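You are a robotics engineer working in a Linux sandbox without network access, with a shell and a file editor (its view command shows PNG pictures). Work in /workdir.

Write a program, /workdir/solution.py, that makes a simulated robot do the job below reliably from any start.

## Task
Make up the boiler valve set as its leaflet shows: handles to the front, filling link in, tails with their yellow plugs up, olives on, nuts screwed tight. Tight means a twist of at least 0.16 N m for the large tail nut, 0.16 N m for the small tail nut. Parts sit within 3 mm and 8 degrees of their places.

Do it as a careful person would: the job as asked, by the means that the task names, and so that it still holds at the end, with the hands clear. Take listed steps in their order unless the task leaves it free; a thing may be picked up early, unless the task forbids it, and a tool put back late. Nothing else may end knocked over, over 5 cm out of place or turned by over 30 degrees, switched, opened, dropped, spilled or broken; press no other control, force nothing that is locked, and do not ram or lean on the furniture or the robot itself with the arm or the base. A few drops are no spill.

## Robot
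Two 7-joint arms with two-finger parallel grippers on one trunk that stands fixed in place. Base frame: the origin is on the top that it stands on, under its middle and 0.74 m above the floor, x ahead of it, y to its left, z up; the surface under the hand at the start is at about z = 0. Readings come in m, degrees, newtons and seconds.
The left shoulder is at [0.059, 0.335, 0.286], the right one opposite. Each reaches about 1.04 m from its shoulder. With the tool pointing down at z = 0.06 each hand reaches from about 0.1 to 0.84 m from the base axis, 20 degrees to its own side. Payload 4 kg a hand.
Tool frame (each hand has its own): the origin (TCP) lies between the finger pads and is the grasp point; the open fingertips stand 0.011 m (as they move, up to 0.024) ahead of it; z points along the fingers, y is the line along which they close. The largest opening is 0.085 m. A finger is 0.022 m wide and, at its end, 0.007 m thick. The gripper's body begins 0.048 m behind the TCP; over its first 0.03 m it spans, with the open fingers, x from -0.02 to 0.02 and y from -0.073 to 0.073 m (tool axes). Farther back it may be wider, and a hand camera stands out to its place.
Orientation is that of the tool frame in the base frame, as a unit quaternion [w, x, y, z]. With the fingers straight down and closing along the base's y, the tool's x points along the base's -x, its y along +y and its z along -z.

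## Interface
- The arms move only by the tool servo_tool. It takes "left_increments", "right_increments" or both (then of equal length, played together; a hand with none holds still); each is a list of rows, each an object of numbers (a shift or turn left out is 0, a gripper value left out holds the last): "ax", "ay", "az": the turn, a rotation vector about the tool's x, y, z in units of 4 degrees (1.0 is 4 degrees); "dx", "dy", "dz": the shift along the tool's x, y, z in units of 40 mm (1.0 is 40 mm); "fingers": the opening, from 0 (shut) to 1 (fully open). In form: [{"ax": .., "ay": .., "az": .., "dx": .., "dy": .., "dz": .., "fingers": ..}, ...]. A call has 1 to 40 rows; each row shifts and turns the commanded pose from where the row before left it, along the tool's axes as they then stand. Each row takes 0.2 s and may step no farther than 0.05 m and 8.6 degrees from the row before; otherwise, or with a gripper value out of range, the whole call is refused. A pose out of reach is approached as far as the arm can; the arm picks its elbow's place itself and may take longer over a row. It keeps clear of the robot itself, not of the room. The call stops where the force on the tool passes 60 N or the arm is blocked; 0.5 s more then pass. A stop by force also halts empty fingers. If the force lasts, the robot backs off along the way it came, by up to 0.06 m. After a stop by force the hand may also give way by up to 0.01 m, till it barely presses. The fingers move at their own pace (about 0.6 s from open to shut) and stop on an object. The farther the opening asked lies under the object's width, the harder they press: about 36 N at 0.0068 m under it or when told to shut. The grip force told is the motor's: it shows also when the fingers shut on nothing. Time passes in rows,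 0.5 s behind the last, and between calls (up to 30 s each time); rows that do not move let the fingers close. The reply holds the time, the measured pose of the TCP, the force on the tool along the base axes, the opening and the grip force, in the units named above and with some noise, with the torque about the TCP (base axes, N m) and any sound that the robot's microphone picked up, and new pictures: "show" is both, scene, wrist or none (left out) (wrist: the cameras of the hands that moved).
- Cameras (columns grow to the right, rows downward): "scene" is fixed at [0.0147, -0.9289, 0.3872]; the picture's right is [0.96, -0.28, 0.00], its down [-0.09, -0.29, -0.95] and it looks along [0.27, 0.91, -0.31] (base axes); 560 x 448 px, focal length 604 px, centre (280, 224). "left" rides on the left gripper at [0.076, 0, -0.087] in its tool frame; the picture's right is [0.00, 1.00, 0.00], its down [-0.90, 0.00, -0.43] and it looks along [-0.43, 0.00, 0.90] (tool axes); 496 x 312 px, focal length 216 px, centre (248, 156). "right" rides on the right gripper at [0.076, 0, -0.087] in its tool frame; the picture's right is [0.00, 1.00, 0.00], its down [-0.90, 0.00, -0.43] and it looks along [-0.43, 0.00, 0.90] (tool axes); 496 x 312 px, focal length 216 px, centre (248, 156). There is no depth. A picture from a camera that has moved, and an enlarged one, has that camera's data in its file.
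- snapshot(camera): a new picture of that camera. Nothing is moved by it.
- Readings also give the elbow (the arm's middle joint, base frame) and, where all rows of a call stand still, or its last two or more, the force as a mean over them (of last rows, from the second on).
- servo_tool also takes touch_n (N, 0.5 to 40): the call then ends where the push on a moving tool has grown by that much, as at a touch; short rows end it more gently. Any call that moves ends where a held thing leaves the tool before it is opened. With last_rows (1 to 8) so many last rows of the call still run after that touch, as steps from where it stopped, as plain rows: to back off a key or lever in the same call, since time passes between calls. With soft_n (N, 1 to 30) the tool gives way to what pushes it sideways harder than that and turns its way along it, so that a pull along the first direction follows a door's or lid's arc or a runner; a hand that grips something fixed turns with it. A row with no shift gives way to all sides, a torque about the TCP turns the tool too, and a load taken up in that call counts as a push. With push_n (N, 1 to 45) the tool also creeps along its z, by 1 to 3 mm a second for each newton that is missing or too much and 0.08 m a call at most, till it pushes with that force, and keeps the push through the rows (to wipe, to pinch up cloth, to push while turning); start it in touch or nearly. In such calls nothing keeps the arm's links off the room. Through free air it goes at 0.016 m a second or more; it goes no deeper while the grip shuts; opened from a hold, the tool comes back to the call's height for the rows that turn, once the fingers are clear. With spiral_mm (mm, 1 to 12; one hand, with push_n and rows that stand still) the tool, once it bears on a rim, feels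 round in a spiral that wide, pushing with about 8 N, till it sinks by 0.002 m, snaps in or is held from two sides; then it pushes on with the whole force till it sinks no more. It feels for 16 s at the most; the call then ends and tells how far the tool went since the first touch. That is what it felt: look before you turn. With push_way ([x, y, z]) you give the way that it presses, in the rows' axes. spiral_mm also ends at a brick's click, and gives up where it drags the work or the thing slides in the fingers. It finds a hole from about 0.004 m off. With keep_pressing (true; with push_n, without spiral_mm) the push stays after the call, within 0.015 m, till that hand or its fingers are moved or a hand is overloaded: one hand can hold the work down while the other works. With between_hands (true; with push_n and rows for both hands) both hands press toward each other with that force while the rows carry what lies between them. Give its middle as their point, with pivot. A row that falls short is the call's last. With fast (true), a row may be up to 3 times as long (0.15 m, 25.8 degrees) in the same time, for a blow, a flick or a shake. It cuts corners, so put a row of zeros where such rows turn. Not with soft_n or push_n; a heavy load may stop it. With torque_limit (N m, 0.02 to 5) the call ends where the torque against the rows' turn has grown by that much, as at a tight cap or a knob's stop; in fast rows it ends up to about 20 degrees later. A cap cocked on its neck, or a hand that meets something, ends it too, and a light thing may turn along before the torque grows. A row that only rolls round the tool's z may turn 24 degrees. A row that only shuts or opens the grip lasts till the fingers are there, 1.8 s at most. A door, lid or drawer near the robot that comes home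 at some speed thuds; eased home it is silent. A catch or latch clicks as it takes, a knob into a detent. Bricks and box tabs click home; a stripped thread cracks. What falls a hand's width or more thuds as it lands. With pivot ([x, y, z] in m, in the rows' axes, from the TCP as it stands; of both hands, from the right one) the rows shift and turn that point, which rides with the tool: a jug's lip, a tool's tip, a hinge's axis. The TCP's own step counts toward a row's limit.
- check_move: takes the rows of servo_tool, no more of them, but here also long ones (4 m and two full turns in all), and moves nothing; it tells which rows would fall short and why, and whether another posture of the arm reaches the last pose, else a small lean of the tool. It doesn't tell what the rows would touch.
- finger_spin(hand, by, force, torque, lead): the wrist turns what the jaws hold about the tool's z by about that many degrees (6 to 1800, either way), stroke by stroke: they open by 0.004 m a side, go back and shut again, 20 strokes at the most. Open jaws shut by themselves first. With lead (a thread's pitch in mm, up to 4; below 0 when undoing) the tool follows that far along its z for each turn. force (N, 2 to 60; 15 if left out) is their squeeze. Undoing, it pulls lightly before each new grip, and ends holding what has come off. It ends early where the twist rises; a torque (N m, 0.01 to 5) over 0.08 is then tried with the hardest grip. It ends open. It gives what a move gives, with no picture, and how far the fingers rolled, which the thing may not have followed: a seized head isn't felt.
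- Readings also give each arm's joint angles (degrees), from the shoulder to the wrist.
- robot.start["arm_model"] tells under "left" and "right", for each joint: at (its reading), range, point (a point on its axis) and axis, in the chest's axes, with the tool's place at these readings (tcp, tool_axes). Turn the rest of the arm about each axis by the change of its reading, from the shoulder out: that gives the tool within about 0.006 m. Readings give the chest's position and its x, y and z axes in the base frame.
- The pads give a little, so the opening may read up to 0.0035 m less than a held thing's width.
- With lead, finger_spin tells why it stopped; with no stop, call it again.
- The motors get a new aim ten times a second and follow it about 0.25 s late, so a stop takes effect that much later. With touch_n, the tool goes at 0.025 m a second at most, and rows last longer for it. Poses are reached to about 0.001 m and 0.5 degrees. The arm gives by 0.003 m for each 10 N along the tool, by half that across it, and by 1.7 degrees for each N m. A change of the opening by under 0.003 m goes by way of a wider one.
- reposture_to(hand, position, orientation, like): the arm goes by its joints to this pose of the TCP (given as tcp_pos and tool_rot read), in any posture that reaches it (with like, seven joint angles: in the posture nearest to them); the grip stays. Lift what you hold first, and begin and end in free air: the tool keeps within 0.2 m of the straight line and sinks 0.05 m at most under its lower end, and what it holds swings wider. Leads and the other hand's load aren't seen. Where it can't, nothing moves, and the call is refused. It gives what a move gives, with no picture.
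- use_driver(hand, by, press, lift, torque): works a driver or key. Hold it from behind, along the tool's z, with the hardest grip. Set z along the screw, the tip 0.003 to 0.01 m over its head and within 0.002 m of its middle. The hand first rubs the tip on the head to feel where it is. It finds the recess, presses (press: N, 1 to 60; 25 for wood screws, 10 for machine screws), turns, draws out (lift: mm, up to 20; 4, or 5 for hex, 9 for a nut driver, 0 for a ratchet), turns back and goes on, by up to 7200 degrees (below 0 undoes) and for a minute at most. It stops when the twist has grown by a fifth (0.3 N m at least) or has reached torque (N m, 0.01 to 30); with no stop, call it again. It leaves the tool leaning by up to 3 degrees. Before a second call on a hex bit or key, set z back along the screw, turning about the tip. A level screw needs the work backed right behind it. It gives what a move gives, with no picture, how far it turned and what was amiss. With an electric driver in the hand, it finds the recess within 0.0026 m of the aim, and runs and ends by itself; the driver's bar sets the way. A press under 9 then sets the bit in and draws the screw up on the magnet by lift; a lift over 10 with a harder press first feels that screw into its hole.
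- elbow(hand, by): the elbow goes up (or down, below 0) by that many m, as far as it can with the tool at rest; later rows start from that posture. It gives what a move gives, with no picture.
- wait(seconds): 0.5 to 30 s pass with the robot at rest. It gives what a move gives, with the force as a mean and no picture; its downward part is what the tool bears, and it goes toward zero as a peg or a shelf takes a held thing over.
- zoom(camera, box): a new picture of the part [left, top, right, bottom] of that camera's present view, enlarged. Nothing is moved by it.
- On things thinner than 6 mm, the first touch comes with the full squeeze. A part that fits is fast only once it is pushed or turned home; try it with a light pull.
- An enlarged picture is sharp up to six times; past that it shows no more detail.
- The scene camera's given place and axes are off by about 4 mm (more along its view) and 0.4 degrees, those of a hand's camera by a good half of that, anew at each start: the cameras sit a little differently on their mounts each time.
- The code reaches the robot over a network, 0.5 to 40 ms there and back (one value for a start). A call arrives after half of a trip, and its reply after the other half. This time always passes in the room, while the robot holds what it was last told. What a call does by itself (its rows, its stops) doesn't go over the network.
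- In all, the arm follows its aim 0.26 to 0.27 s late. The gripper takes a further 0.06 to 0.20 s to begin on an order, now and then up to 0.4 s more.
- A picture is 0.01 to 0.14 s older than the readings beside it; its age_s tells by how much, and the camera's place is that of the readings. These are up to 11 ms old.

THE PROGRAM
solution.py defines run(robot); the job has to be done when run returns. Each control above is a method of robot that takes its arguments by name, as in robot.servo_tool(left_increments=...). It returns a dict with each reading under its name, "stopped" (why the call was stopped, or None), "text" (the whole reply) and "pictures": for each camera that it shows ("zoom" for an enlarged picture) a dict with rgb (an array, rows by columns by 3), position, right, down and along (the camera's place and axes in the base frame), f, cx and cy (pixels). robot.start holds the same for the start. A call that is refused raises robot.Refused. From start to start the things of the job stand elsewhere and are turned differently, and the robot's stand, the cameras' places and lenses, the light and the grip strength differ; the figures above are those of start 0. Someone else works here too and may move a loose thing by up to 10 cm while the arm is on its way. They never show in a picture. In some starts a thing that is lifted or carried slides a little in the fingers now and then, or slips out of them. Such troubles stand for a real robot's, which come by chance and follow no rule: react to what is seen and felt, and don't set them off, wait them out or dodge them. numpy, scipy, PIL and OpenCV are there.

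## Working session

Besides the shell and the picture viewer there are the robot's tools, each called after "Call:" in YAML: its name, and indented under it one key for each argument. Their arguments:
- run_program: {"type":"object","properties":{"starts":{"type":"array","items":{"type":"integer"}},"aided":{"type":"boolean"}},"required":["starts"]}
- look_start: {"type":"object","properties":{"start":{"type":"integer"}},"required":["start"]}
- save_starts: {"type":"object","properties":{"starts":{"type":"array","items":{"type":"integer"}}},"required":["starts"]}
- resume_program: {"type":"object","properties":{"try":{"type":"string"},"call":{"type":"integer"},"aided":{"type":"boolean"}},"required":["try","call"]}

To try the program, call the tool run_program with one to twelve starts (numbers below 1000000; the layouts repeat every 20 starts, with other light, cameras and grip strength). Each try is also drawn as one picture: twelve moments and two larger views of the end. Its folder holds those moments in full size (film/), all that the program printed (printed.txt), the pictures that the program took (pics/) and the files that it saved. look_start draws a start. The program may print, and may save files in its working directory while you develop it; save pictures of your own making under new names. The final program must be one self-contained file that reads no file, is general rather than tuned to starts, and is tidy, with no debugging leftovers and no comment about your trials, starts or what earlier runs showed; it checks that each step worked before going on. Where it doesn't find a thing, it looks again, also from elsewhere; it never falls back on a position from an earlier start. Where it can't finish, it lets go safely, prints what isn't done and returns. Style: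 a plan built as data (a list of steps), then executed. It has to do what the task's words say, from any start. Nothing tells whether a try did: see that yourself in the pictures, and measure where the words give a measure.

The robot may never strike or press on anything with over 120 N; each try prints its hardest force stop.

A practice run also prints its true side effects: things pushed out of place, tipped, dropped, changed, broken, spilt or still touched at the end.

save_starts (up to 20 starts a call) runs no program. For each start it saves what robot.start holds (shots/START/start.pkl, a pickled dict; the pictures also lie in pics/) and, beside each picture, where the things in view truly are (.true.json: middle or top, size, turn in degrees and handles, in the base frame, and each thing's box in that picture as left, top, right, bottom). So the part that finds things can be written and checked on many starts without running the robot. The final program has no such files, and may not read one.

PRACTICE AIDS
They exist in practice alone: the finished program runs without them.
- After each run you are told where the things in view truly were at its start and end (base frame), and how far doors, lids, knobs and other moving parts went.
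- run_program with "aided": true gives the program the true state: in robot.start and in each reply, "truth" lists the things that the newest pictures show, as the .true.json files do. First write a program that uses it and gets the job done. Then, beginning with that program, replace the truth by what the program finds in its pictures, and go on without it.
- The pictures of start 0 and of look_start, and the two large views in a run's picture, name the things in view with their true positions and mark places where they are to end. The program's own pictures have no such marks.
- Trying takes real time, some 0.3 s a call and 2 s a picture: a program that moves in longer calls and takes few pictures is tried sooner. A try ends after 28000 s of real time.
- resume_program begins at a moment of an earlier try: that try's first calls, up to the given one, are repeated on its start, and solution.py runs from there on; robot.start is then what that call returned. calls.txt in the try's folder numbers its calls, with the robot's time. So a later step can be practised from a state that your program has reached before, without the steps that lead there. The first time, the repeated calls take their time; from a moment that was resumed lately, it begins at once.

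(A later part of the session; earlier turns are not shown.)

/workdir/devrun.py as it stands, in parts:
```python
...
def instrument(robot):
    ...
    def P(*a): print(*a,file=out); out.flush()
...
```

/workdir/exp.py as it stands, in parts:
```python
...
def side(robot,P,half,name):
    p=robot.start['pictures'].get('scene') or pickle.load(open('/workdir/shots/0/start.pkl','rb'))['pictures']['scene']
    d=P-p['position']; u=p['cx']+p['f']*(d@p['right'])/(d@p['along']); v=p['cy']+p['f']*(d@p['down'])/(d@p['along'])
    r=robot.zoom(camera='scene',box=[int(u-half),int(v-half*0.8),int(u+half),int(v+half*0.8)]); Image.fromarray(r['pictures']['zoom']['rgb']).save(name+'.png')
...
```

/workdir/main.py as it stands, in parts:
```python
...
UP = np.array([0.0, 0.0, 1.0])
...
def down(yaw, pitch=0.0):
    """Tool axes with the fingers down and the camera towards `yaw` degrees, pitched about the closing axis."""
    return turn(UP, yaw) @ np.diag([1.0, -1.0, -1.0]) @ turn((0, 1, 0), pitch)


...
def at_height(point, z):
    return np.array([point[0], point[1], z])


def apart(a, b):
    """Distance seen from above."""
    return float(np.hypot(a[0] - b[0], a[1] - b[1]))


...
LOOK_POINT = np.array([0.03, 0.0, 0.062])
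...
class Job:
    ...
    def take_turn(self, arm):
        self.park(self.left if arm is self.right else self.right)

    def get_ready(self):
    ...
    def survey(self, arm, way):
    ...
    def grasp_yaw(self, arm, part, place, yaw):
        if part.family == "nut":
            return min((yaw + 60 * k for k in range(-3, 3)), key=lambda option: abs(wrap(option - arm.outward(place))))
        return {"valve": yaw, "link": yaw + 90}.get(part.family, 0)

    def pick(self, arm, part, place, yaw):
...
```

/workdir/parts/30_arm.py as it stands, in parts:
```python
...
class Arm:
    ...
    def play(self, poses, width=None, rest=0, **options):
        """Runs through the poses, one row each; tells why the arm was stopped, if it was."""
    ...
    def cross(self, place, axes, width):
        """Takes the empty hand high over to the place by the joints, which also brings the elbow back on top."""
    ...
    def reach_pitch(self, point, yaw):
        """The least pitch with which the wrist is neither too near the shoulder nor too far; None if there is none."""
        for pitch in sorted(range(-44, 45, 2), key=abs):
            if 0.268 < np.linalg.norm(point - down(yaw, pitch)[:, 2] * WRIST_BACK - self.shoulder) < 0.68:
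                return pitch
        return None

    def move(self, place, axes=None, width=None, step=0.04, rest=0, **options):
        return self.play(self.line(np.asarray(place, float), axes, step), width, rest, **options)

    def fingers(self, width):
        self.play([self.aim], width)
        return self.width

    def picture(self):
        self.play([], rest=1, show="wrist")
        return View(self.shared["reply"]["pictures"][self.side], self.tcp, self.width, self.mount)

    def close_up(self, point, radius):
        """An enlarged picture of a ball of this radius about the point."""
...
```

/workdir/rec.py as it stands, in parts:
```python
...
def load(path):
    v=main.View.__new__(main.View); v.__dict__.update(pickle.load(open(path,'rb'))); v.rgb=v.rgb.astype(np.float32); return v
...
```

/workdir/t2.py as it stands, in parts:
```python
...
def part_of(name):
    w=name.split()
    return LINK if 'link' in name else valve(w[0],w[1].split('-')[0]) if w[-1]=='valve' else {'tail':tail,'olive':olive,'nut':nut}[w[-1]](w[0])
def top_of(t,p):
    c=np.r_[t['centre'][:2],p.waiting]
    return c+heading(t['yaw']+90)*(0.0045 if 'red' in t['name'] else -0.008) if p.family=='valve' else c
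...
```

```bash
cd /workdir; cat devrun.py build.py rec.py t2.py lg.sh dbg.sh hist.py
```

```text
"""dev wrapper: records views, logs truth"""
from exp import *
import main, time, traceback
def part_name(p): return {'valve':lambda:f"{p.name.split()[0]} {p.colour}-handled valve",'tail':lambda:p.name.split()[0]+' plugged copper tail','olive':lambda:p.name.split()[0]+' tail olive','nut':lambda:p.name.split()[0]+' tail nut','link':lambda:'filling link'}[p.family]()
def instrument(robot):
    robot=Rec(robot); out=open('dbg.txt','w'); cnt=[0]
    def P(*a): print(*a,file=out); out.flush()
    robot.P=P
    def nearest(p,at):
        c=[t for t in robot.truth or [] if t['name']==part_name(p)]
        return min(c,key=lambda t:np.linalg.norm(np.array(t['centre'])-at)) if c else None
    def wrapv(name):
        f=getattr(main.Arm,name)
        def g(self,*a,**k):
            v=f(self,*a,**k); cnt[0]+=1; v.truth=robot.truth; v.mount=self.mount; keep(v,f'{robot.n:04d}{self.side[0]}'); return v
        setattr(main.Arm,name,g)
    wrapv('picture'); wrapv('close_up')
    def debug(self,tag,arm,part,hold,extra=None):
        s=f'#{robot.n} t{arm.shared["reply"]["time_s"]:.0f} {part.name} {tag} w{arm.width*1000:.1f} F{arm.reading("force")} {"" if extra is None else extra}'
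        if tag in('gripped','hover') and robot.truth is not None:
            arm.close_up(arm.tcp+arm.axes@np.array([0,0,0.025]),0.05)
        if hold is not None and tag in('gripped','hover','target'):
            top=arm.tcp+arm.axes@hold.place; t=nearest(part,top)
            if t:
                c=np.r_[t['centre'][:2],t['foot_top_z'][1]-0.010*(part.family=='link')]
                if part.family=='valve': c=c+heading(t['yaw']+90)*(0.0045 if 'red' in t['name'] else -0.008)
                s+=f" err{np.round((c-top)*1000,1)} yaw{t['yaw']} tilt{t['tilt']}"
        P(s)
    main.Job.debug=debug
    return robot
def run(robot):
    robot=instrument(robot); t0=time.time()
    try:
        job=main.Job(robot); job.get_ready(); bad=set()
        for step in main.PLAN:
            if step.station in bad: continue
            if step.part.family=='link' and bad&{2,3}: continue
            for k in range(3):
                try: job.do(step); break
                except Trouble as e:
                    print('#%d'%robot.n,e,end='; '); robot.P('#%d TROUBLE'%robot.n,e)
                    arm=job.left if step.part.family=='valve' else job.right
                    if 'to be seen' in str(e) and 'place for' not in str(e) and k: bad.add(step.station) if step.part.family in('valve','tail') else 0; break
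                    at=arm.tcp; arm.play([],rest=5); arm.picture()
                    if arm.width>0.005 and 'place for' in str(e): arm.move(at_height(arm.aim[0],0.26)); arm.move(np.array([0.5,0.1*job.way(arm),0.12]),down(0))
                    arm.fingers(step.part.width+0.01); arm.move(at_height(arm.aim[0],0.26))
                    if 'slipped' in str(e):
                        for dx,dy in ((-0.06,-0.08),(-0.06,0.08),(0.02,0)):
                            arm.cross(np.array([max(at[0],0.34)+dx,at[1]+dy,0.29]),down(0,15),0.085); arm.picture()
                    robot.P('at',at*1000,[(t['centre'],t['tilt']) for t in robot.truth if t['name']==part_name(step.part)])
                    job.surveys={}; job.taken=[]
            else:
                if step.part.family in('valve','tail'): bad.add(step.station)
        job.park(job.right)
    except Exception as e:
        print('EXC',robot.n,repr(e)[:300]); robot.P(traceback.format_exc())
    print('calls',robot.n,'real %.0f'%(time.time()-t0),'cpu %.0f'%time.process_time())
import glob
src=''.join(open(f).read() for f in sorted(glob.glob('/workdir/parts/*.py')))
open('/workdir/main.py','w').write(src)
"""dev: recording proxy + helpers"""
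import pickle, os, numpy as np, main
from PIL import Image
VERB=[1]
def fill(start):
    import re
    n=int(re.search(r'start(\d+)',os.getcwd()).group(1))%20
    base=pickle.load(open(f'/workdir/shots/{n}/start.pkl','rb')); d=dict(start)
    d['pictures']={**base['pictures'],**(start.get('pictures') or {})}; d.setdefault('arm_model',base['arm_model']); return d
class Rec:
    def __init__(s,robot):
        s._r=robot; s.start=fill(robot.start); s.Refused=robot.Refused; s.n=0; s.truth=robot.start.get('truth'); s.log=open('log.txt','w')
    def __getattr__(s,name):
        def f(**kw):
            r=getattr(s._r,name)(**kw); s.n+=1
            if r.get('truth'): s.truth=r['truth']
            h=kw.get('hand') or ('left' if 'left_increments' in kw else 'right' if 'right_increments' in kw else None)
            o={k:v for k,v in kw.items() if 'increments' not in k}
            if h and 'time_s' in r:
                rows=kw.get(h+'_increments',[])
                s.log.write(f"#{s.n} {r['time_s']} {name[:6]} {h[0]} n{len(rows)} {o if o else ''} p{np.round(np.array(r[h+'_tcp_pos'])*1000,1).tolist()} q{r[h+'_tool_rot']} F{r[h+'_force']} T{r[h+'_ft_torque']} w{r[h+'_width']*1000:.1f} g{r[h+'_gripper_force']} J{[round(a) for a in r[h+'_joint angles']]} {r['stopped'] or ''} {({k:v for k,v in r.items() if not k.startswith(('left','right','chest','stopped in')) and k not in ('stopped','text','time_s','pictures','truth','taken')} or '')}\n")
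            else: s.log.write(f"#{s.n} {name} {o}\n")
            s.log.flush(); s.last=r
            return r
        return f
def keep(view,name):
    os.makedirs('v',exist_ok=True)
    d=dict(view.__dict__); d['rgb']=view.rgb.astype(np.uint8); pickle.dump(d,open(f'v/{name}.pkl','wb')); Image.fromarray(d['rgb']).save(f'v/{name}.png'); return view
def load(path):
    v=main.View.__new__(main.View); v.__dict__.update(pickle.load(open(path,'rb'))); v.rgb=v.rgb.astype(np.float32); return v
def show(ims,path,cols=4,scale=1,labels=None):
    import cv2
    ims=[np.clip(i,0,255).astype(np.uint8) for i in ims]; ims=[np.dstack([i]*3) if i.ndim==2 else i for i in ims]
    if scale!=1: ims=[cv2.resize(i,None,fx=scale,fy=scale,interpolation=cv2.INTER_AREA if scale<1 else cv2.INTER_CUBIC) for i in ims]
    h=max(i.shape[0] for i in ims); w=max(i.shape[1] for i in ims); M=np.zeros((h*((len(ims)+cols-1)//cols),w*cols,3),np.uint8)
    for k,i in enumerate(ims):
        M[k//cols*h:k//cols*h+i.shape[0],k%cols*w:k%cols*w+i.shape[1]]=i
        if labels: cv2.putText(M,str(labels[k]),(k%cols*w+2,k//cols*h+11),0,0.4,(0,255,255),1)
    Image.fromarray(M).save(path)
from exp import *
import glob,time
def part_of(name):
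    w=name.split()
    return LINK if 'link' in name else valve(w[0],w[1].split('-')[0]) if w[-1]=='valve' else {'tail':tail,'olive':olive,'nut':nut}[w[-1]](w[0])
def top_of(t,p):
    c=np.r_[t['centre'][:2],p.waiting]
    return c+heading(t['yaw']+90)*(0.0045 if 'red' in t['name'] else -0.008) if p.family=='valve' else c
ALL=[valve(s,c) for s in('large','small') for c in ('red','blue')]+[f(s) for f in (tail,olive,nut) for s in ('large','small')]+[LINK]
if __name__=='__main__':
  for n in range(1,7):
    j0=spot_jig(load(f'runs/019_start{n}/v/start.pkl'),[(JIG_TOP,circle(r-0.0005)) for r in HOLE_RADII]); print(n,j0)
    out=[];t0=time.time()
    for f in sorted(glob.glob(f'runs/019_start{n}/v/h_*.pkl')):
        v=load(f); t=v.truth; p=part_of(t['name']); c=top_of(t,p)
        r=recognise(v,p,c+[0.002,-0.001,0],t['yaw']+94,0.005)
        if r is None: out.append(p.name+' NONE'); continue
        if p.family in('valve','link','nut'): out.append('%s %.1f'%(p.family[0],wrap(r[1]-t['yaw']-(90 if p.family!='nut' else 0),60 if p.family=='nut' else 360)))
        if p.family=='link': out.append('(%.2f)'%match_level(v,link_outline(),r[0],0.001,r[1])[2])
        for q in ALL:
            if q!=p and q.family!='link':
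                c2=v.on_level(v.project(c),q.waiting)
                if recognise(v,q,c2,0,0.005): out.append(f'[{p.name} as {q.name}]')
    print('  ',' '.join(out),'%.0fs'%(time.time()-t0))
    T=pickle.load(open(f'runs/019_start{n}/truth.pkl','rb'))[0]; out=[]
    for p in ALL[:4]+[LINK]:
        t0=time.time(); C=candidates(p,[load(f'runs/019_start{n}/v/sur_l{k}.pkl') for k in range(3)],(0.33,0.33))
        t=[t for t in T if t['name'].split()[-1]in('valve','link') and part_of(t['name'])==p][0]
        out.append(str([(i,y) for i,(c,y) in enumerate(C) if apart(c,top_of(t,p))<0.004])+'/%d'%len(C))
    print('  ',' '.join(out),'%.1fs'%(time.time()-t0))
#!/bin/bash
# lg.sh run from to
sed -n "${2},${3}p" runs/$1/log.txt | sed -E "s/ q\[[^]]*\]//; s/'hand': '[a-z]*', //; s/'position'.*'like': \[[^]]*\]//; s/servo_ //; s/; the commanded pose now.*got//; s/stopped in row/STOP/" | cut -c1-${4:-190}
#!/bin/bash
sed -E 's/np.float64\(([-0-9.]{1,5})[0-9e-]*\)/\1/g; s/([0-9]\.[0-9]{3})[0-9]+/\1/g; s/array//; s/  +/ /g; s/ F\[[^]]*\]//' runs/$1/dbg.txt | cut -c1-${2:-170}
import sys,glob,pickle,numpy as np
run,key=sys.argv[1],sys.argv[2]; last=None
seen={}
for f in sorted(glob.glob(f'runs/{run}/v/*.pkl')):
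    T=pickle.load(open(f,'rb')).get('truth') or []
    for t in T:
        if key in t['name']:
            k=(t['name'],tuple(np.round(np.array(t['centre'])/0.004).astype(int)),round(t['tilt']/15))
            if k not in seen: seen[k]=[f[-9:-4],f[-9:-4],t]
            seen[k][1]=f[-9:-4]
for k,(a,b,t) in seen.items(): print(a,b,t['name'],t['centre'],t['yaw'],t['tilt'])
```

```bash
cd /workdir; cat exp.py mont.py; ls runs | tr '\n' ' '; ls runs/026_start11 runs/026_start11/v | head -80 | tr '\n' ' '; ./dbg.sh 026_start11 | head -40
```

```text
import sys; sys.path.insert(0,'/workdir')
from main import *
from rec import *
import json
np.set_printoptions(precision=2,suppress=True,linewidth=170)
def swing(a,p,y0,y1,pitch=0):
    n=max(1,int(np.ceil(abs(y1-y0)/90))); p0=a.aim[0]; poses=[]; s=a.aim
    for i in range(1,n+1):
        poses+=a.line(p0+(p-p0)*i/n,down(y0+(y1-y0)*i/n,pitch*i/n),start=s); s=poses[-1]
    a.play(poses,rest=1)
def setup(robot):
    robot=Rec(robot); sh={'reply':robot.start}; L=Arm(robot,'left',sh); R=Arm(robot,'right',sh)
    m,jig=pickle.load(open('/workdir/cal0.pkl','rb')); L.mount=m['l']; R.mount=m['r']
    return robot,L,R,jig
def over(a,p,R,z=0.2,**k):
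    a.move(at_height(a.aim[0],max(z,a.aim[0][2]))); a.move(at_height(p,z),R,**k)
def say(a,tag,ref=None):
    p,R=a.pose(); print(tag,(p-(0 if ref is None else ref))*1000,'F',a.reading('force'),'T',a.reading('ft_torque'),'w',a.width*1000,a.shared['reply']['stopped'] or '')
def side(robot,P,half,name):
    p=robot.start['pictures'].get('scene') or pickle.load(open('/workdir/shots/0/start.pkl','rb'))['pictures']['scene']
    d=P-p['position']; u=p['cx']+p['f']*(d@p['right'])/(d@p['along']); v=p['cy']+p['f']*(d@p['down'])/(d@p['along'])
    r=robot.zoom(camera='scene',box=[int(u-half),int(v-half*0.8),int(u+half),int(v+half*0.8)]); Image.fromarray(r['pictures']['zoom']['rgb']).save(name+'.png')
def draw(v,o,place,axes=np.eye(3),scale=2,im=None,col=(0,255,0)):
    im=cv2.resize(np.clip(v.rgb,0,255).astype(np.uint8),None,fx=scale,fy=scale,interpolation=cv2.INTER_CUBIC) if im is None else im
    for u in v.project(place+o.points@axes.T)*scale: cv2.circle(im,(int(u[0]),int(u[1])),1,col,-1)
    return im
def profile(v,c,lo=0.003,hi=0.019):
    E=edge_field(v.rgb,1.0); rs=np.arange(lo,hi,0.00005); s=np.array([agreement(v,E,c+circle(r).points,circle(r).ways).mean() for r in rs])
    return ' '.join('%.2f:%.2f'%(rs[i]*1000,s[i]) for i in range(1,len(s)-1) if s[i]>s[i-1] and s[i]>=s[i+1] and s[i]>0.3)
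def lean_for(a,p,yaw,least=0.268):
    for pitch in range(0,-50,-2):
        if np.linalg.norm(p-down(yaw,pitch)[:,2]*(WRIST_BACK+0.02)-a.shoulder)>least: return pitch
def tru(robot,*names):
    for t in robot.truth:
        if any(n in t['name'] for n in names): print('   ',t['name'],t['centre'],t['yaw'],t['tilt'],t['foot_top_z'])
import sys
from PIL import Image, ImageDraw
def mont(out, files, cols=2, scale=1.0, label=True):
    ims=[Image.open(f).convert('RGB') for f in files]
    if scale!=1: ims=[i.resize((int(i.width*scale),int(i.height*scale)),Image.LANCZOS) for i in ims]
    w=max(i.width for i in ims); h=max(i.height for i in ims)
    rows=(len(ims)+cols-1)//cols
    M=Image.new('RGB',(w*cols,h*rows))
    for k,i in enumerate(ims):
        M.paste(i,((k%cols)*w,(k//cols)*h))
        if label: ImageDraw.Draw(M).text(((k%cols)*w+3,(k//cols)*h+3),'/'.join(files[k].split('/')[-3:])[-40:],fill=(0,255,255))
    M.save(out)
if __name__=='__main__':
    mont(sys.argv[1],sys.argv[4:],int(sys.argv[2]),float(sys.argv[3]))
002_start0 003_start0 004_start0 005_start0 006_start0 007_start0 008_start0 009_start0 010_start0 011_start0 012_start0 013_start0 014_start0 015_start0 016_start0 017_start0 018_start0 019_start1 019_start2 019_start3 019_start4 019_start5 019_start6 020_start3 021_start3 021_start7 022_start3 022_start7 023_start3 023_start7 023_start8 023_start9 024_start8 025_start3 025_start8 025_start9 026_start10 026_start11 026_start12 026_start13 026_start14 026_start15 026_start16 026_start17 026_start18 026_start19 026_start24 026_start27 runs/026_start11: calls.txt dbg.txt film film.png log.txt pics printed.txt solution.py v  runs/026_start11/v: 0002r.pkl 0002r.png 0004r.pkl 0004r.png 0006r.pkl 0006r.png 0008r.pkl 0008r.png 0010r.pkl 0010r.png 0012r.pkl 0012r.png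 0019l.pkl 0019l.png 0021l.pkl 0021l.png 0023l.pkl 0023l.png 0025l.pkl 0025l.png 0027l.pkl 0027l.png 0031l.pkl 0031l.png 0033l.pkl 0033l.png 0035l.pkl 0035l.png 0038l.pkl 0038l.png 0045l.pkl 0045l.png 0050l.pkl 0050l.png 0054l.pkl 0054l.png 0064l.pkl 0064l.png 0070l.pkl 0070l.png 0077l.pkl 0077l.png 0082l.pkl 0082l.png 0086l.pkl 0086l.png 0096l.pkl 0096l.png 0105l.pkl 0105l.png 0116l.pkl 0116l.png 0121l.pkl 0121l.png 0125l.pkl 0125l.png 0135l.pkl 0135l.png 0143l.pkl 0143l.png 0154l.pkl 0154l.png 0158l.pkl 0158l.png 0162l.pkl 0162l.png 0166l.pkl 0166l.png #43 t81 large red valve gripped w26.0 err[-0.2 0.4 -0. ] yaw-88.0 tilt0
#46 t83 large red valve raised w26.0 
#47 t85 large red valve lifted w26.0 
#50 t89 large red valve target w26.0 (([285.7, 178.8, 50. ]), -0.11, 0.686) err[0.1 0.3 0.3] yaw-90.0 tilt0
#62 t100 large red valve hover w26.0 (-0.00, 0.800) err[-0.3 -0.3 -0.5] yaw-90.0 tilt0
#65 t104 large red valve down w26.0 0.031
#75 t116 small red valve gripped w22.7 err[ 0.1 0.3 -0. ] yaw-88.0 tilt0
#78 t118 small red valve raised w22.7 
#79 t120 small red valve lifted w22.7 
#82 t122 small red valve target w22.7 (([285.59, 112.78, 50. ]), -0.11, 0.707) err[ 0.4 -0.1 0.2] yaw-90.0 tilt0
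#94 t133 small red valve hover w22.7 (-0.00, 0.840) err[-0.1 -0. 0.4] yaw-90.0 tilt0
#97 t137 small red valve down w22.7 4.018
#98 t138 small red valve down w22.7 0.218
#114 t156 small blue valve gripped w22.9 err[ 0.6 -0.4 0. ] yaw-88.0 tilt0
#117 t158 small blue valve raised w22.9 
#118 t160 small blue valve lifted w22.9 
#121 t163 small blue valve target w22.9 (([284.84, 46.85, 50. ]), -0.11, 0.705) err[0.3 0.2 0.6] yaw-90.0 tilt1
#133 t174 small blue valve hover w22.9 (-0.00, 0.802) err[ 0.9 -0.4 -0.4] yaw-90.0 tilt0
#136 t178 small blue valve down w22.9 0.299
#152 t198 large blue valve gripped w26.5 err[-1.4 -0.1 -0. ] yaw-88.0 tilt1
#155 t200 large blue valve raised w26.5 
#156 t202 large blue valve lifted w0.1 
#156 TROUBLE the large blue valve slipped out of the fingers
at [375.8 431.9 192.5] [([0.405, 0.432, 0.04], 43)]
#176 TROUBLE the large blue valve is not to be seen
#191 t249 large tail gripped w22.2 err[-0.5 0.1 0. ] yaw-95.0 tilt0
#194 t251 large tail raised w22.2 
#195 t253 large tail lifted w22.2 
#198 t258 large tail target w22.2 (([285.42, 179.36, 103.3 ]), -0.11, 0.616) err[-0.2 -0.3 0.3] yaw-95.0 tilt0
#210 t267 large tail hover w22.2 (0.002, 0.351) err[0. 0.1 2.1] yaw-96.0 tilt0
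#213 t270 large tail down w22.2 -2.268
#223 t283 small tail gripped w15.0 err[ 0.2 -0.1 0. ] yaw-95.0 tilt0
#226 t285 small tail raised w15.0 
#227 t287 small tail lifted w15.0 
#230 t290 small tail target w15.0 (([285.42, 113.28, 103.3 ]), -0.11, 0.642) err[-0.1 0.3 -0.3] yaw-95.0 tilt0
#242 t299 small tail hover w15.0 (-2.49, 0.679) err[-0. 0. -0.2] yaw-95.0 tilt0
#245 t302 small tail down w15.0 0.124
#261 t320 small tail gripped w14.8 err[0.1 0.1 0. ] yaw-95.0 tilt1
#264 t322 small tail raised w14.8 
#265 t324 small tail lifted w14.8 
```

View /workdir/start0/pics/000_scene.png

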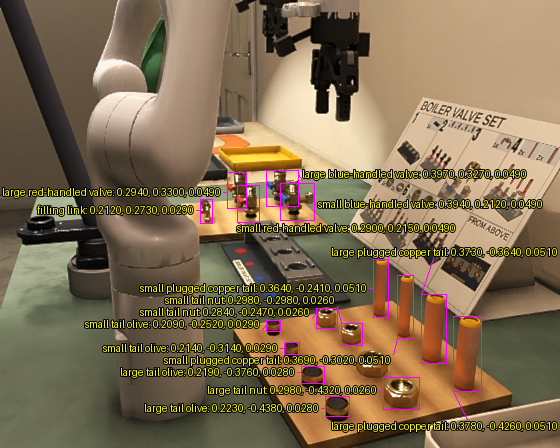

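```bash
cd /workdir; ls runs/023_start7/v | grep png | tr '\n' ' '; python3 mont.py tmp/m.png 2 1.0 runs/026_start11/v/0143l.png runs/026_start11/v/0158l.png runs/026_start11/v/0162l.png runs/026_start11/v/0166l.png runs/026_start11/v/0168l.png runs/026_start11/v/0170l.png; python3 hist.py 026_start11 "large blue"; python3 hist.py 023_start7 "large blue"; ./lg.sh 026_start11 152 158
```

```text
0002r.png 0004r.png 0006r.png 0008r.png 0010r.png 0012r.png 0019l.png 0021l.png 0023l.png 0025l.png 0027l.png 0031l.png 0033l.png 0035l.png 0038l.png 0045l.png 0050l.png 0054l.png 0059l.png 0065l.png 0074l.png 0079l.png 0083l.png 0090l.png 0098l.png 0105l.png 0110l.png 0114l.png 0123l.png 0131l.png 0138l.png 0142l.png 0145l.png 0149l.png 0151l.png 0153l.png 0155l.png 0158l.png 0163r.png 0165r.png 0167r.png 0170r.png 0181r.png 0186r.png 0188r.png 0191r.png 0195r.png 0197r.png 0199r.png 0201r.png 0204r.png 0208r.png 0210r.png 0212r.png 0215r.png 0223r.png 0228r.png 0232r.png 0236r.png 0244r.png 0251r.png 0256r.png 0260r.png 0264r.png 0272r.png 0280r.png 0285r.png 0289r.png 0296r.png 0304r.png 0307r.png 0310r.png 0315r.png 0323r.png 0328r.png 0332r.png 0338r.png 0346r.png 0349r.png 0352r.png 0359r.png 0364r.png 0368r.png 0378r.png 0388r.png 0391r.png 0394r.png 0404r.png 0409r.png 0413r.png 0422r.png 0430r.png 0440r.png 0445r.png 0449r.png 0456r.png 0578r.png 0581r.png 0588r.png 0593r.png 0597r.png 0601r.png 0718r.png 0723r.png 0729r.png 0734r.png 0738r.png 0743r.png 0002r 0154l large blue-handled valve [0.385, 0.431, 0.049] -88.0 0
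0158l 0749r large blue-handled valve [0.405, 0.432, 0.04] -88.0 43
0002r 0138l large blue-handled valve [0.455, 0.38, 0.049] -94.0 0
0142l 0743r large blue-handled valve [0.414, 0.383, 0.046] -93.0 67
#152 198.3 l n1  p[376.4, 430.7, 80.7] F[-0.1, -1.5, 0.6] T[-0.11, 0.04, 0.0] w26.5 g29.3 J[-18, 26, 0, 126, -1, 29, 20]  
#153 199.0 l n1  p[376.4, 430.8, 80.7] F[-1.1, -0.9, 0.2] T[-0.05, 0.04, 0.03] w26.5 g29.7 J[-18, 26, 0, 126, -1, 29, 20]  
#154 zoom {'camera': 'left', 'box': [121, 111, 378, 273]}
#155 200.3 l n3 {'touch_n': 6} p[375.9, 429.8, 95.4] F[0.0, -0.3, -2.8] T[-0.01, -0.02, 0.01] w26.5 g29.8 J[-17, 23, 1, 125, -1, 32, 19]  
#156 202.2 l n6  p[375.8, 431.9, 192.5] F[-0.2, 0.1, 0.1] T[0.02, -0.04, -0.01] w0.1 g24.1 J[-18, 12, 1, 117, 0, 51, 19] STOP 6 (left hand): the held thing left the tool; the commanded pose 
#157 203.7 l n5  p[375.8, 431.8, 192.2] F[-0.9, 0.3, -0.9] T[-0.03, -0.01, 0.0] w0.1 g24.2 J[-18, 12, 1, 117, 0, 51, 19]  
#158 204.5 l n1 {'show': 'wrist'} p[375.8, 431.8, 192.2] F[0.1, -0.2, 0.6] T[0.01, -0.03, 0.03] w0.1 g24.9 J[-18, 12, 1, 117, 0, 51, 19]  Traceback (most recent call last):
  File "/workdir/mont.py", line 14, in <module>
    mont(sys.argv[1],sys.argv[4:],int(sys.argv[2]),float(sys.argv[3]))
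    ~~~~^^^^^^^^^^^^^^^^^^^^^^^^^^^^^^^^^^^^^^^^^^^^^^^^^^^^^^^^^^^^^^
  File "/workdir/mont.py", line 4, in mont
    ims=[Image.open(f).convert('RGB') for f in files]
         ~~~~~~~~~~^^^
    fp = builtins.open(filename, "rb")
FileNotFoundError: [Errno 2] No such file or directory: 'runs/026_start11/v/0170l.png'
```

```bash
cd /workdir; python3 mont.py tmp/m.png 2 1.2 runs/026_start11/v/0143l.png runs/026_start11/v/0158l.png runs/026_start11/v/0162l.png runs/026_start11/v/0166l.png runs/023_start7/v/0142l.png runs/023_start7/v/0145l.png runs/023_start7/v/0149l.png runs/023_start7/v/0158l.png
```

```text
(no output)
```

View /workdir/tmp/m.png

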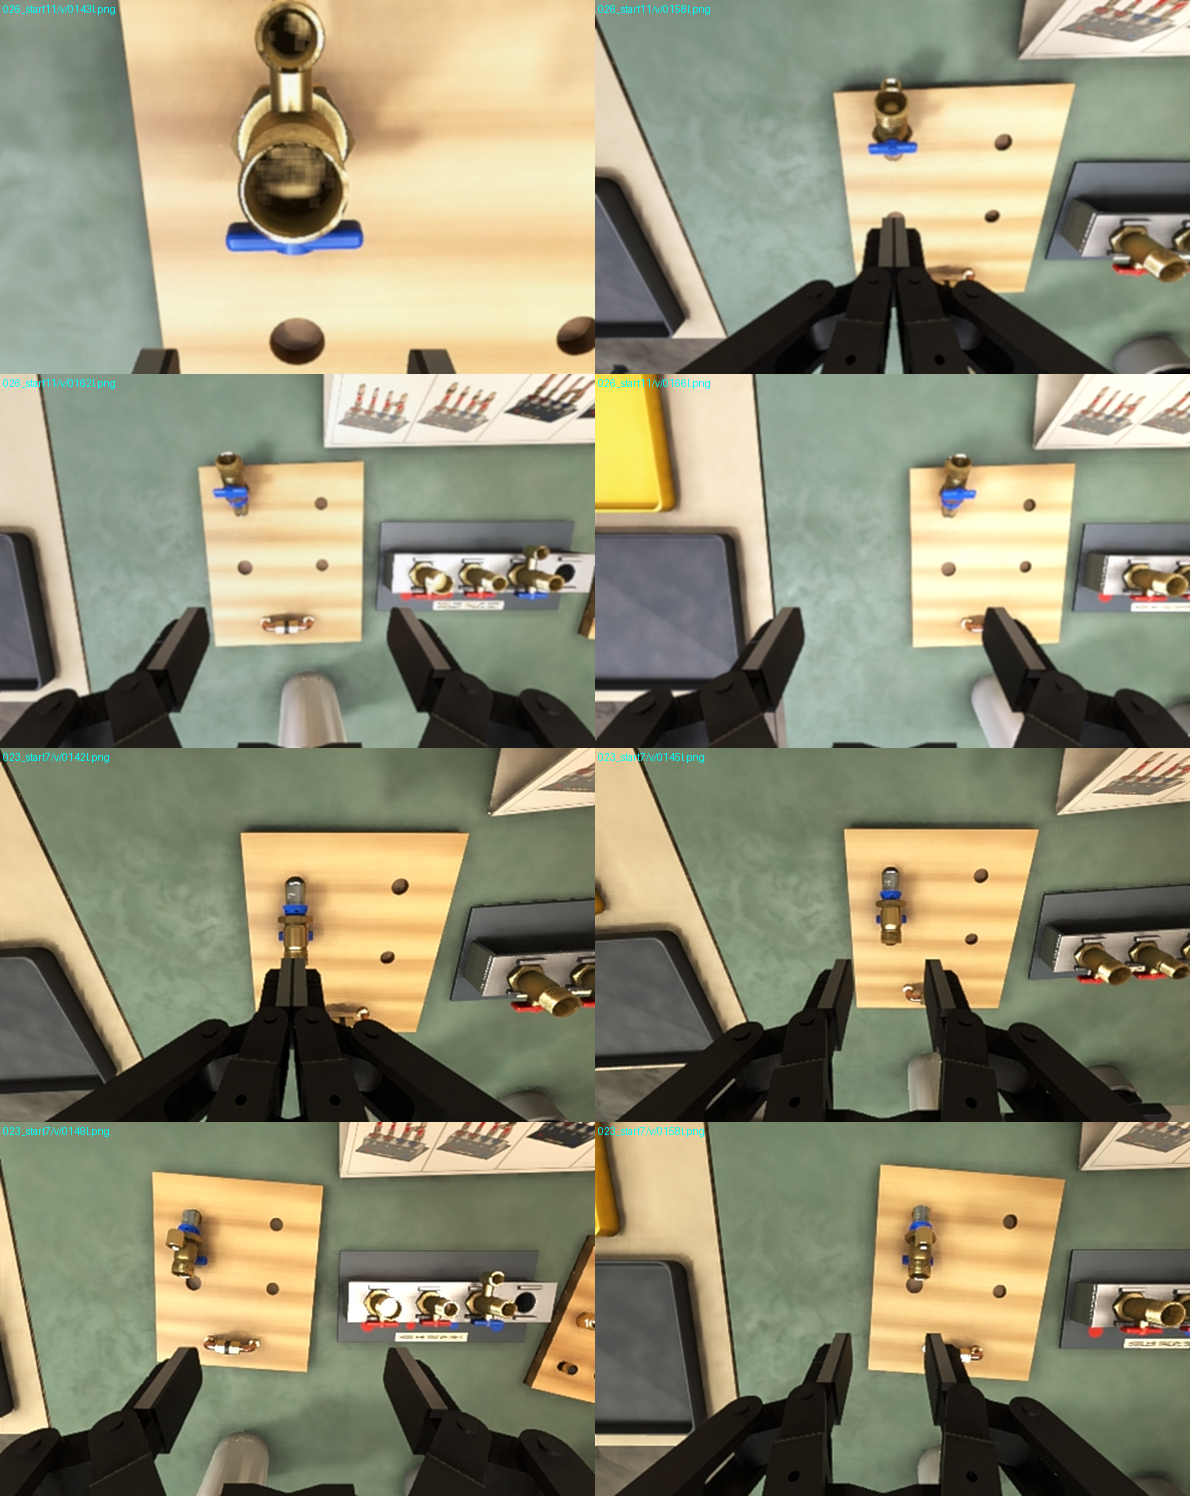

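```bash
cd /workdir; for s in 11 12 13 14 17; do for n in $(grep -E "TROUBLE.*nut slipped" runs/026_start$s/dbg.txt | sed -E 's/#([0-9]+).*/\1/'); do echo "== $s $n"; ./dbg.sh 026_start$s 120 | grep -B4 -A1 "^#$n TROUBLE" | grep -v stroke; ./lg.sh 026_start$s $((n-1)) $n 150; done; done
```

```text
== 11 604
#600 t695 small nut gripped w23.4 err[0.5 0.2 0.5] yaw137.0 tilt0
#603 t697 small nut raised w23.4 
#604 t699 small nut lifted w0.1 
#604 TROUBLE the small nut slipped out of the fingers
at [ 301.2 -225.6 166.3] [([0.289, -0.155, 0.026], 0), ([0.299, -0.214, 0.026], 0)]
#603 696.8 r n3 {'touch_n': 3.5} p[302.6, -226.5, 64.3] F[-0.3, -0.2, -0.1] T[0.04, 0.0, 0.01] w23.4 g30.2 J[14, 24, -12, 138, 15, 19, -22]  
#604 698.7 r n9  p[301.2, -225.6, 166.3] F[-0.8, 0.3, 0.3] T[0.0, -0.02, -0.03] w0.1 g24.3 J[6, 7, -19, 130, 4, 43, -10] STOP 7 (right hand): the held
== 12 580
#576 t734 small nut gripped w23.6 err[-0.1 -0.5 0.5] yaw-89.0 tilt0
#579 t736 small nut raised w23.6 
#580 t737 small nut lifted w0.0 
#580 TROUBLE the small nut slipped out of the fingers
at [ 313.9 -367.9 98.3] [([0.293, -0.315, 0.026], 0), ([0.314, -0.371, 0.026], 0)]
#579 735.7 r n3 {'touch_n': 3.5} p[313.4, -368.9, 64.9] F[0.0, -0.1, -0.1] T[-0.01, -0.02, 0.0] w23.6 g1.1 J[-10, 23, 0, 138, -1, 20, -18]  
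#580 736.9 r n9  p[313.9, -367.9, 98.3] F[-0.9, 0.0, 0.0] T[-0.02, -0.03, 0.0] w0.0 g36.0 J[-9, 17, 0, 136, -1, 29, -19] STOP 4 (right hand): the held
== 12 608
at [ 313.9 -367.9 98.3] [([0.293, -0.315, 0.026], 0), ([0.314, -0.371, 0.026], 0)]
#604 t767 small nut gripped w23.7 err[ 0.5 -0. 0.4] yaw-144.0 tilt0
#607 t769 small nut raised w23.7 
#608 t771 small nut lifted w0.0 
#608 TROUBLE the small nut slipped out of the fingers
at [ 295.8 -316.5 163.6] [([0.299, -0.333, 0.026], 0), ([0.314, -0.371, 0.026], 0)]
#607 768.8 r n3 {'touch_n': 3.5} p[295.4, -315.7, 64.0] F[-1.3, -0.1, 0.2] T[-0.03, 0.0, 0.0] w23.7 g44.6 J[15, 24, 19, 139, -23, 26, 1]  
#608 770.7 r n9  p[295.8, -316.5, 163.6] F[0.0, -0.5, 0.5] T[0.0, -0.02, 0.01] w0.0 g33.9 J[24, 7, 26, 131, -7, 48, -16] STOP 7 (right hand): the held
== 13 663
#659 t846 large nut gripped w31.9 err[-0.5 -0. 0.5] yaw-93.0 tilt0
#662 t848 large nut raised w31.9 
#663 t850 large nut lifted w0.0 
#663 TROUBLE the large nut slipped out of the fingers
at [ 362.1 -412.5 155.9] [([0.36, -0.412, 0.026], 0)]
#662 848.4 r n3 {'touch_n': 3.5} p[360.8, -413.4, 64.2] F[0.8, -0.2, -1.1] T[0.01, 0.03, 0.02] w31.9 g41.6 J[-7, 27, 11, 130, -12, 24, -5]  
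#663 850.2 r n9  p[362.1, -412.5, 155.9] F[0.1, 0.0, 0.0] T[-0.03, -0.02, 0.05] w0.0 g30.4 J[-2, 13, 16, 124, -5, 43, -12] STOP 7 (right hand): the he
== 14 594
#591 t749 small nut gripped w23.7 err[0.1 0.1 0.5] yaw-89.0 tilt0
#594 t751 small nut raised w0.0 
#594 TROUBLE the small nut slipped out of the fingers
at [ 305.9 -424.3 65. ] [([0.304, -0.362, 0.026], 0), ([0.307, -0.423, 0.026], 0)]
#593 zoom {'camera': 'right', 'box': [119, 109, 378, 271]}
#594 751.4 r n3 {'touch_n': 3.5} p[305.9, -424.3, 65.0] F[-0.3, 0.4, -0.2] T[-0.02, 0.02, -0.03] w0.0 g21.5 J[-23, 23, -1, 139, 1, 18, -8]  
== 17 794
#790 t1017 large nut gripped w31.9 err[ 0.3 -0.4 0.5] yaw-94.0 tilt0
#793 t1019 large nut raised w31.9 
#794 t1022 large nut lifted w0.0 
#794 TROUBLE the large nut slipped out of the fingers
at [ 262.2 -422.2 212.5] [([0.282, -0.424, 0.026], 0), ([0.285, 0.079, 0.104], 0)]
#793 1019.1 r n3 {'touch_n': 3.5} p[260.8, -422.8, 63.8] F[0.2, -0.9, -0.6] T[-0.01, 0.01, 0.01] w31.9 g34.9 J[-31, 25, -5, 137, 2, 28, -9]  
#794 1021.5 r n9  p[262.2, -422.2, 212.5] F[0.4, 0.0, 0.1] T[0.01, 0.0, 0.01] w0.0 g25.6 J[-32, 3, -6, 124, -1, 63, -7] STOP 9 (right hand): the held 
```

```bash
cd /workdir; for d in runs/026_start*; do echo -n "$d: "; ./dbg.sh $(basename $d) 200 | grep -E " hover " | sed -E 's/^#[0-9]+ t[0-9]+ ([a-z]+) ([a-z]+ )?([a-z]+) hover.*err\[ *([-0-9.]+) +([-0-9.]+) +([-0-9.]+) *\].*/\3 \6/' | awk '{printf "%s%s ", substr($1,1,1), $2} END {print ""}'; done
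```

```text
runs/026_start10: v-0.1 v-0.5 v-0.3 v-0.7 l-1.3 t0.6 t0.1 t-0.8 t-0.3 o-0.3 o0.1 o0.5 o1. n0.5 n0.3 n0.1 n-0.7 
runs/026_start11: v-0.5 v0.4 v-0.4 t2.1 t-0.2 t0.1 o1.9 o1.7 o-0.3 o0.3 n0.9 n-0.3 n0.6 
runs/026_start12: v-1.6 v-0.5 v-0.5 v0.2 l-1.9 t-0.5 t-0.6 t-0.9 t0.2 o0. o-0.1 o-0.5 o0.8 n-0. n-0.2 n0.9 n-91.7 
runs/026_start13: v-0.4 v-1.5 v0.2 v-0.7 l-0.8 t-0.6 t-0.5 t-0. o1.2 o-0.3 o0.4 n-168.2 n0.8 n-1.3 
runs/026_start14: v-0.7 v-0.4 v-0.7 v-0.3 l-0.9 t-0.2 t-0.2 t-0.2 t0.2 o1.6 o0.7 o0. o0.1 n0. n0.8 n-0.3 n-91.9 
runs/026_start15: v-0.4 v-0.3 v0.2 v-0.2 l-1.5 t-0. t-0.8 t-0.3 t-0.3 o1.4 o0.1 o-0. o1.2 n-167.9 n-0.1 n0.1 n0.3 
runs/026_start16: v0.1 v0. v0.1 v-0.3 l-2.1 t0.4 t0.7 t-0.5 t0.4 o0.2 o-0.1 o0.4 o0.8 n-0.6 n-0.5 n-0.3 n-91.7 
runs/026_start17: v-0.2 v0.1 v-0.8 v-1.5 l-1.6 t0.1 t-0.5 t-0.4 t-0.2 o-0.4 o0.2 o0.4 o1.2 n1.6 n0.1 n0.5 n0.8 
runs/026_start18: v0. v-0.2 v0.3 v-0.4 l-1. t0.3 t-0.5 t0.3 t-0.8 o1. o-0.9 o-1.3 o1.1 n-168. n-1. n0.8 n0.3 
runs/026_start19: v-0.6 v0.3 v-1.6 v-1.3 l-1.7 t-0.8 t0.9 t-0. t0.5 o0.4 o-0.1 o0. o1.6 n-0.3 n0.4 n-0.5 n0.6 
runs/026_start24: v-0.6 v-0.7 v-0.3 v0.1 l-2. t-1.2 t-0.2 t-0.9 t-0.7 o1.3 o0.3 o0. o1.1 n-0.3 n0.4 n-1. n-0.5 
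runs/026_start27: v-0.3 v-0.7 v-0.2 v-0.4 l-2.5 t-0.1 t-0.2 t-0.9 t-0.3 o1.4 o0.1 o0.4 o-0.1 n-0. n-0.1 n0. n-91.2 
```

```bash
cd /workdir; grep -h -o "heard.*" runs/02[36]_start*/log.txt | sort | uniq -c | sort -rn | head; grep -H "heard" runs/02[36]_start*/log.txt | grep -i thud | cut -c1-60; python3 - <<'E'
import pickle
for f in ('runs/026_start11/v/0162l.pkl','runs/023_start7/v/0149l.pkl'):
    d=pickle.load(open(f,'rb'))
    for t in d['truth']:
        if 'large blue' in t['name'] or 'link' in t['name']: print(t)
    print([t['name'] for t in d['truth']])
E
```

```text
      1 heard': 'thud'}
runs/023_start9/log.txt:#374 448.9 servo_ r n13  p[301.6, 28
{'name': 'large blue-handled valve', 'centre': [0.405, 0.432, 0.04], 'size': [0.041, 0.069, 0.087], 'yaw': -88.0, 'tilt': 43, 'foot_top_z': [-0.015, 0.095]}
{'name': 'filling link', 'centre': [0.204, 0.365, 0.029], 'size': [0.081, 0.02, 0.046], 'yaw': -88.0, 'tilt': 0, 'foot_top_z': [0.006, 0.052]}
['large red-handled valve', 'large plugged copper tail', 'large tail olive', 'small red-handled valve', 'small plugged copper tail', 'small blue-handled valve', 'small plugged copper tail', 'large blue-handled valve', 'large plugged copper tail', 'large tail olive', 'filling link', 'large tail nut', 'small tail nut', 'small tail nut', 'large tail nut', 'valve board']
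{'name': 'large blue-handled valve', 'centre': [0.414, 0.383, 0.046], 'size': [0.041, 0.069, 0.087], 'yaw': -93.0, 'tilt': 67, 'foot_top_z': [-0.003, 0.094]}
{'name': 'filling link', 'centre': [0.268, 0.334, 0.029], 'size': [0.081, 0.02, 0.046], 'yaw': -94.0, 'tilt': 0, 'foot_top_z': [0.006, 0.052]}
['large red-handled valve', 'large plugged copper tail', 'large tail olive', 'small red-handled valve', 'small plugged copper tail', 'small tail olive', 'small blue-handled valve', 'small plugged copper tail', 'large blue-handled valve', 'large plugged copper tail', 'large tail olive', 'filling link', 'large tail nut', 'small tail nut', 'small tail nut', 'large tail nut']
```

```bash
cd /workdir; cat > drop.py <<'E'
"""dev: drop every part, record the poses and pictures"""
from devrun import *
from t2 import part_of, top_of
def run(robot):
    robot=instrument(robot); rng=np.random.default_rng(int(time.time()*1000)%100000)
    main.Job.debug=lambda *a:None
    job=main.Job(robot); job.get_ready(); res=[]
    def things(fam): return [t for t in robot.truth if t['name'].split()[-1] in fam]
    for arm,way,fams in((job.left,1,('valve','link')),(job.right,-1,('olive','nut','tail'))):
        if way==-1: job.take_turn(arm)
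        job.survey(arm,way)
        arm.cross(np.array([0.3,0.36*way,0.29]),down(0,15),0.085); arm.picture()
        T=sorted(things(fams),key=lambda t:fams.index(t['name'].split()[-1]))
        for t in T:
            p=part_of(t['name']); place=top_of(t,p); yaw=t['yaw']+(0 if p.family=='nut' else 90)
            f=job.grasp_yaw(arm,p,place,yaw); pit=arm.reach_pitch(place,f)
            if pit is None: continue
            axes=down(f,pit); arm.cross(place-axes@LOOK_POINT,axes,p.width+0.02); arm.picture()
            now=[u for u in robot.truth if u['name']==t['name'] and apart(u['centre'],t['centre'])<0.006 and u['tilt']<5]
            if not now: continue
            try: job.pick(arm,p,top_of(now[0],p),yaw)
            except Trouble as e: print(e,end=';'); arm.fingers(p.width+0.01); arm.move(at_height(arm.aim[0],0.22)); continue
            h=rng.uniform(0.01,0.10); z=arm.aim[0][2]+h
            arm.move(at_height(arm.aim[0],z),step=0.02); arm.play([(at_height(arm.aim[0],z+0.01),arm.aim[1])],p.width+0.005,rest=6)
            arm.move(at_height(arm.aim[0],max(z+0.02,0.22))); arm.picture()
            res.append((p.name,t['centre'],h+0.02))
        job.surveys={}; job.survey(arm,way)
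        arm.cross(np.array([0.36,0.36*way,0.32]),down(0,15),0.085); arm.picture()
        T=things(fams); out=[]
        for t in T:
            p=part_of(t['name']); c=np.array(t['centre'])
            std={'valve':0.049,'tail':0.051,'olive':0.0285,'nut':0.026,'link':0.029}[p.family]
            if t['tilt']<4 and abs(c[2]-std)<0.002: continue
            out.append(f"{p.name.split()[0][0]}{p.family[0]}:{t['tilt']}/{c[2]*1000:.0f}")
            robot.P('ODD',robot.n,t)
            if t['tilt']<4 and p.family in('nut',): continue
            for yaw in (0,-70*way,70*way):
                pit=arm.reach_pitch(c+UP*0.13,yaw)
                if pit is None: continue
                axes=down(yaw,pit)
                try: arm.cross(at_height(c-axes@np.array([0.03,0,0.13]),0.16),axes,0.085)
                except robot.Refused: continue
                v=arm.close_up(c,0.075 if p.family in('valve','tail') else 0.045)
                robot.P('VIEW',f'{robot.n:04d}{arm.side[0]}')
        print(len(T),' '.join(out))
    robot.P(res)
E
cat > solution.py <<'E'
import sys; sys.path.insert(0,'/workdir')
from drop import run
E
```

```text
(no output)
```

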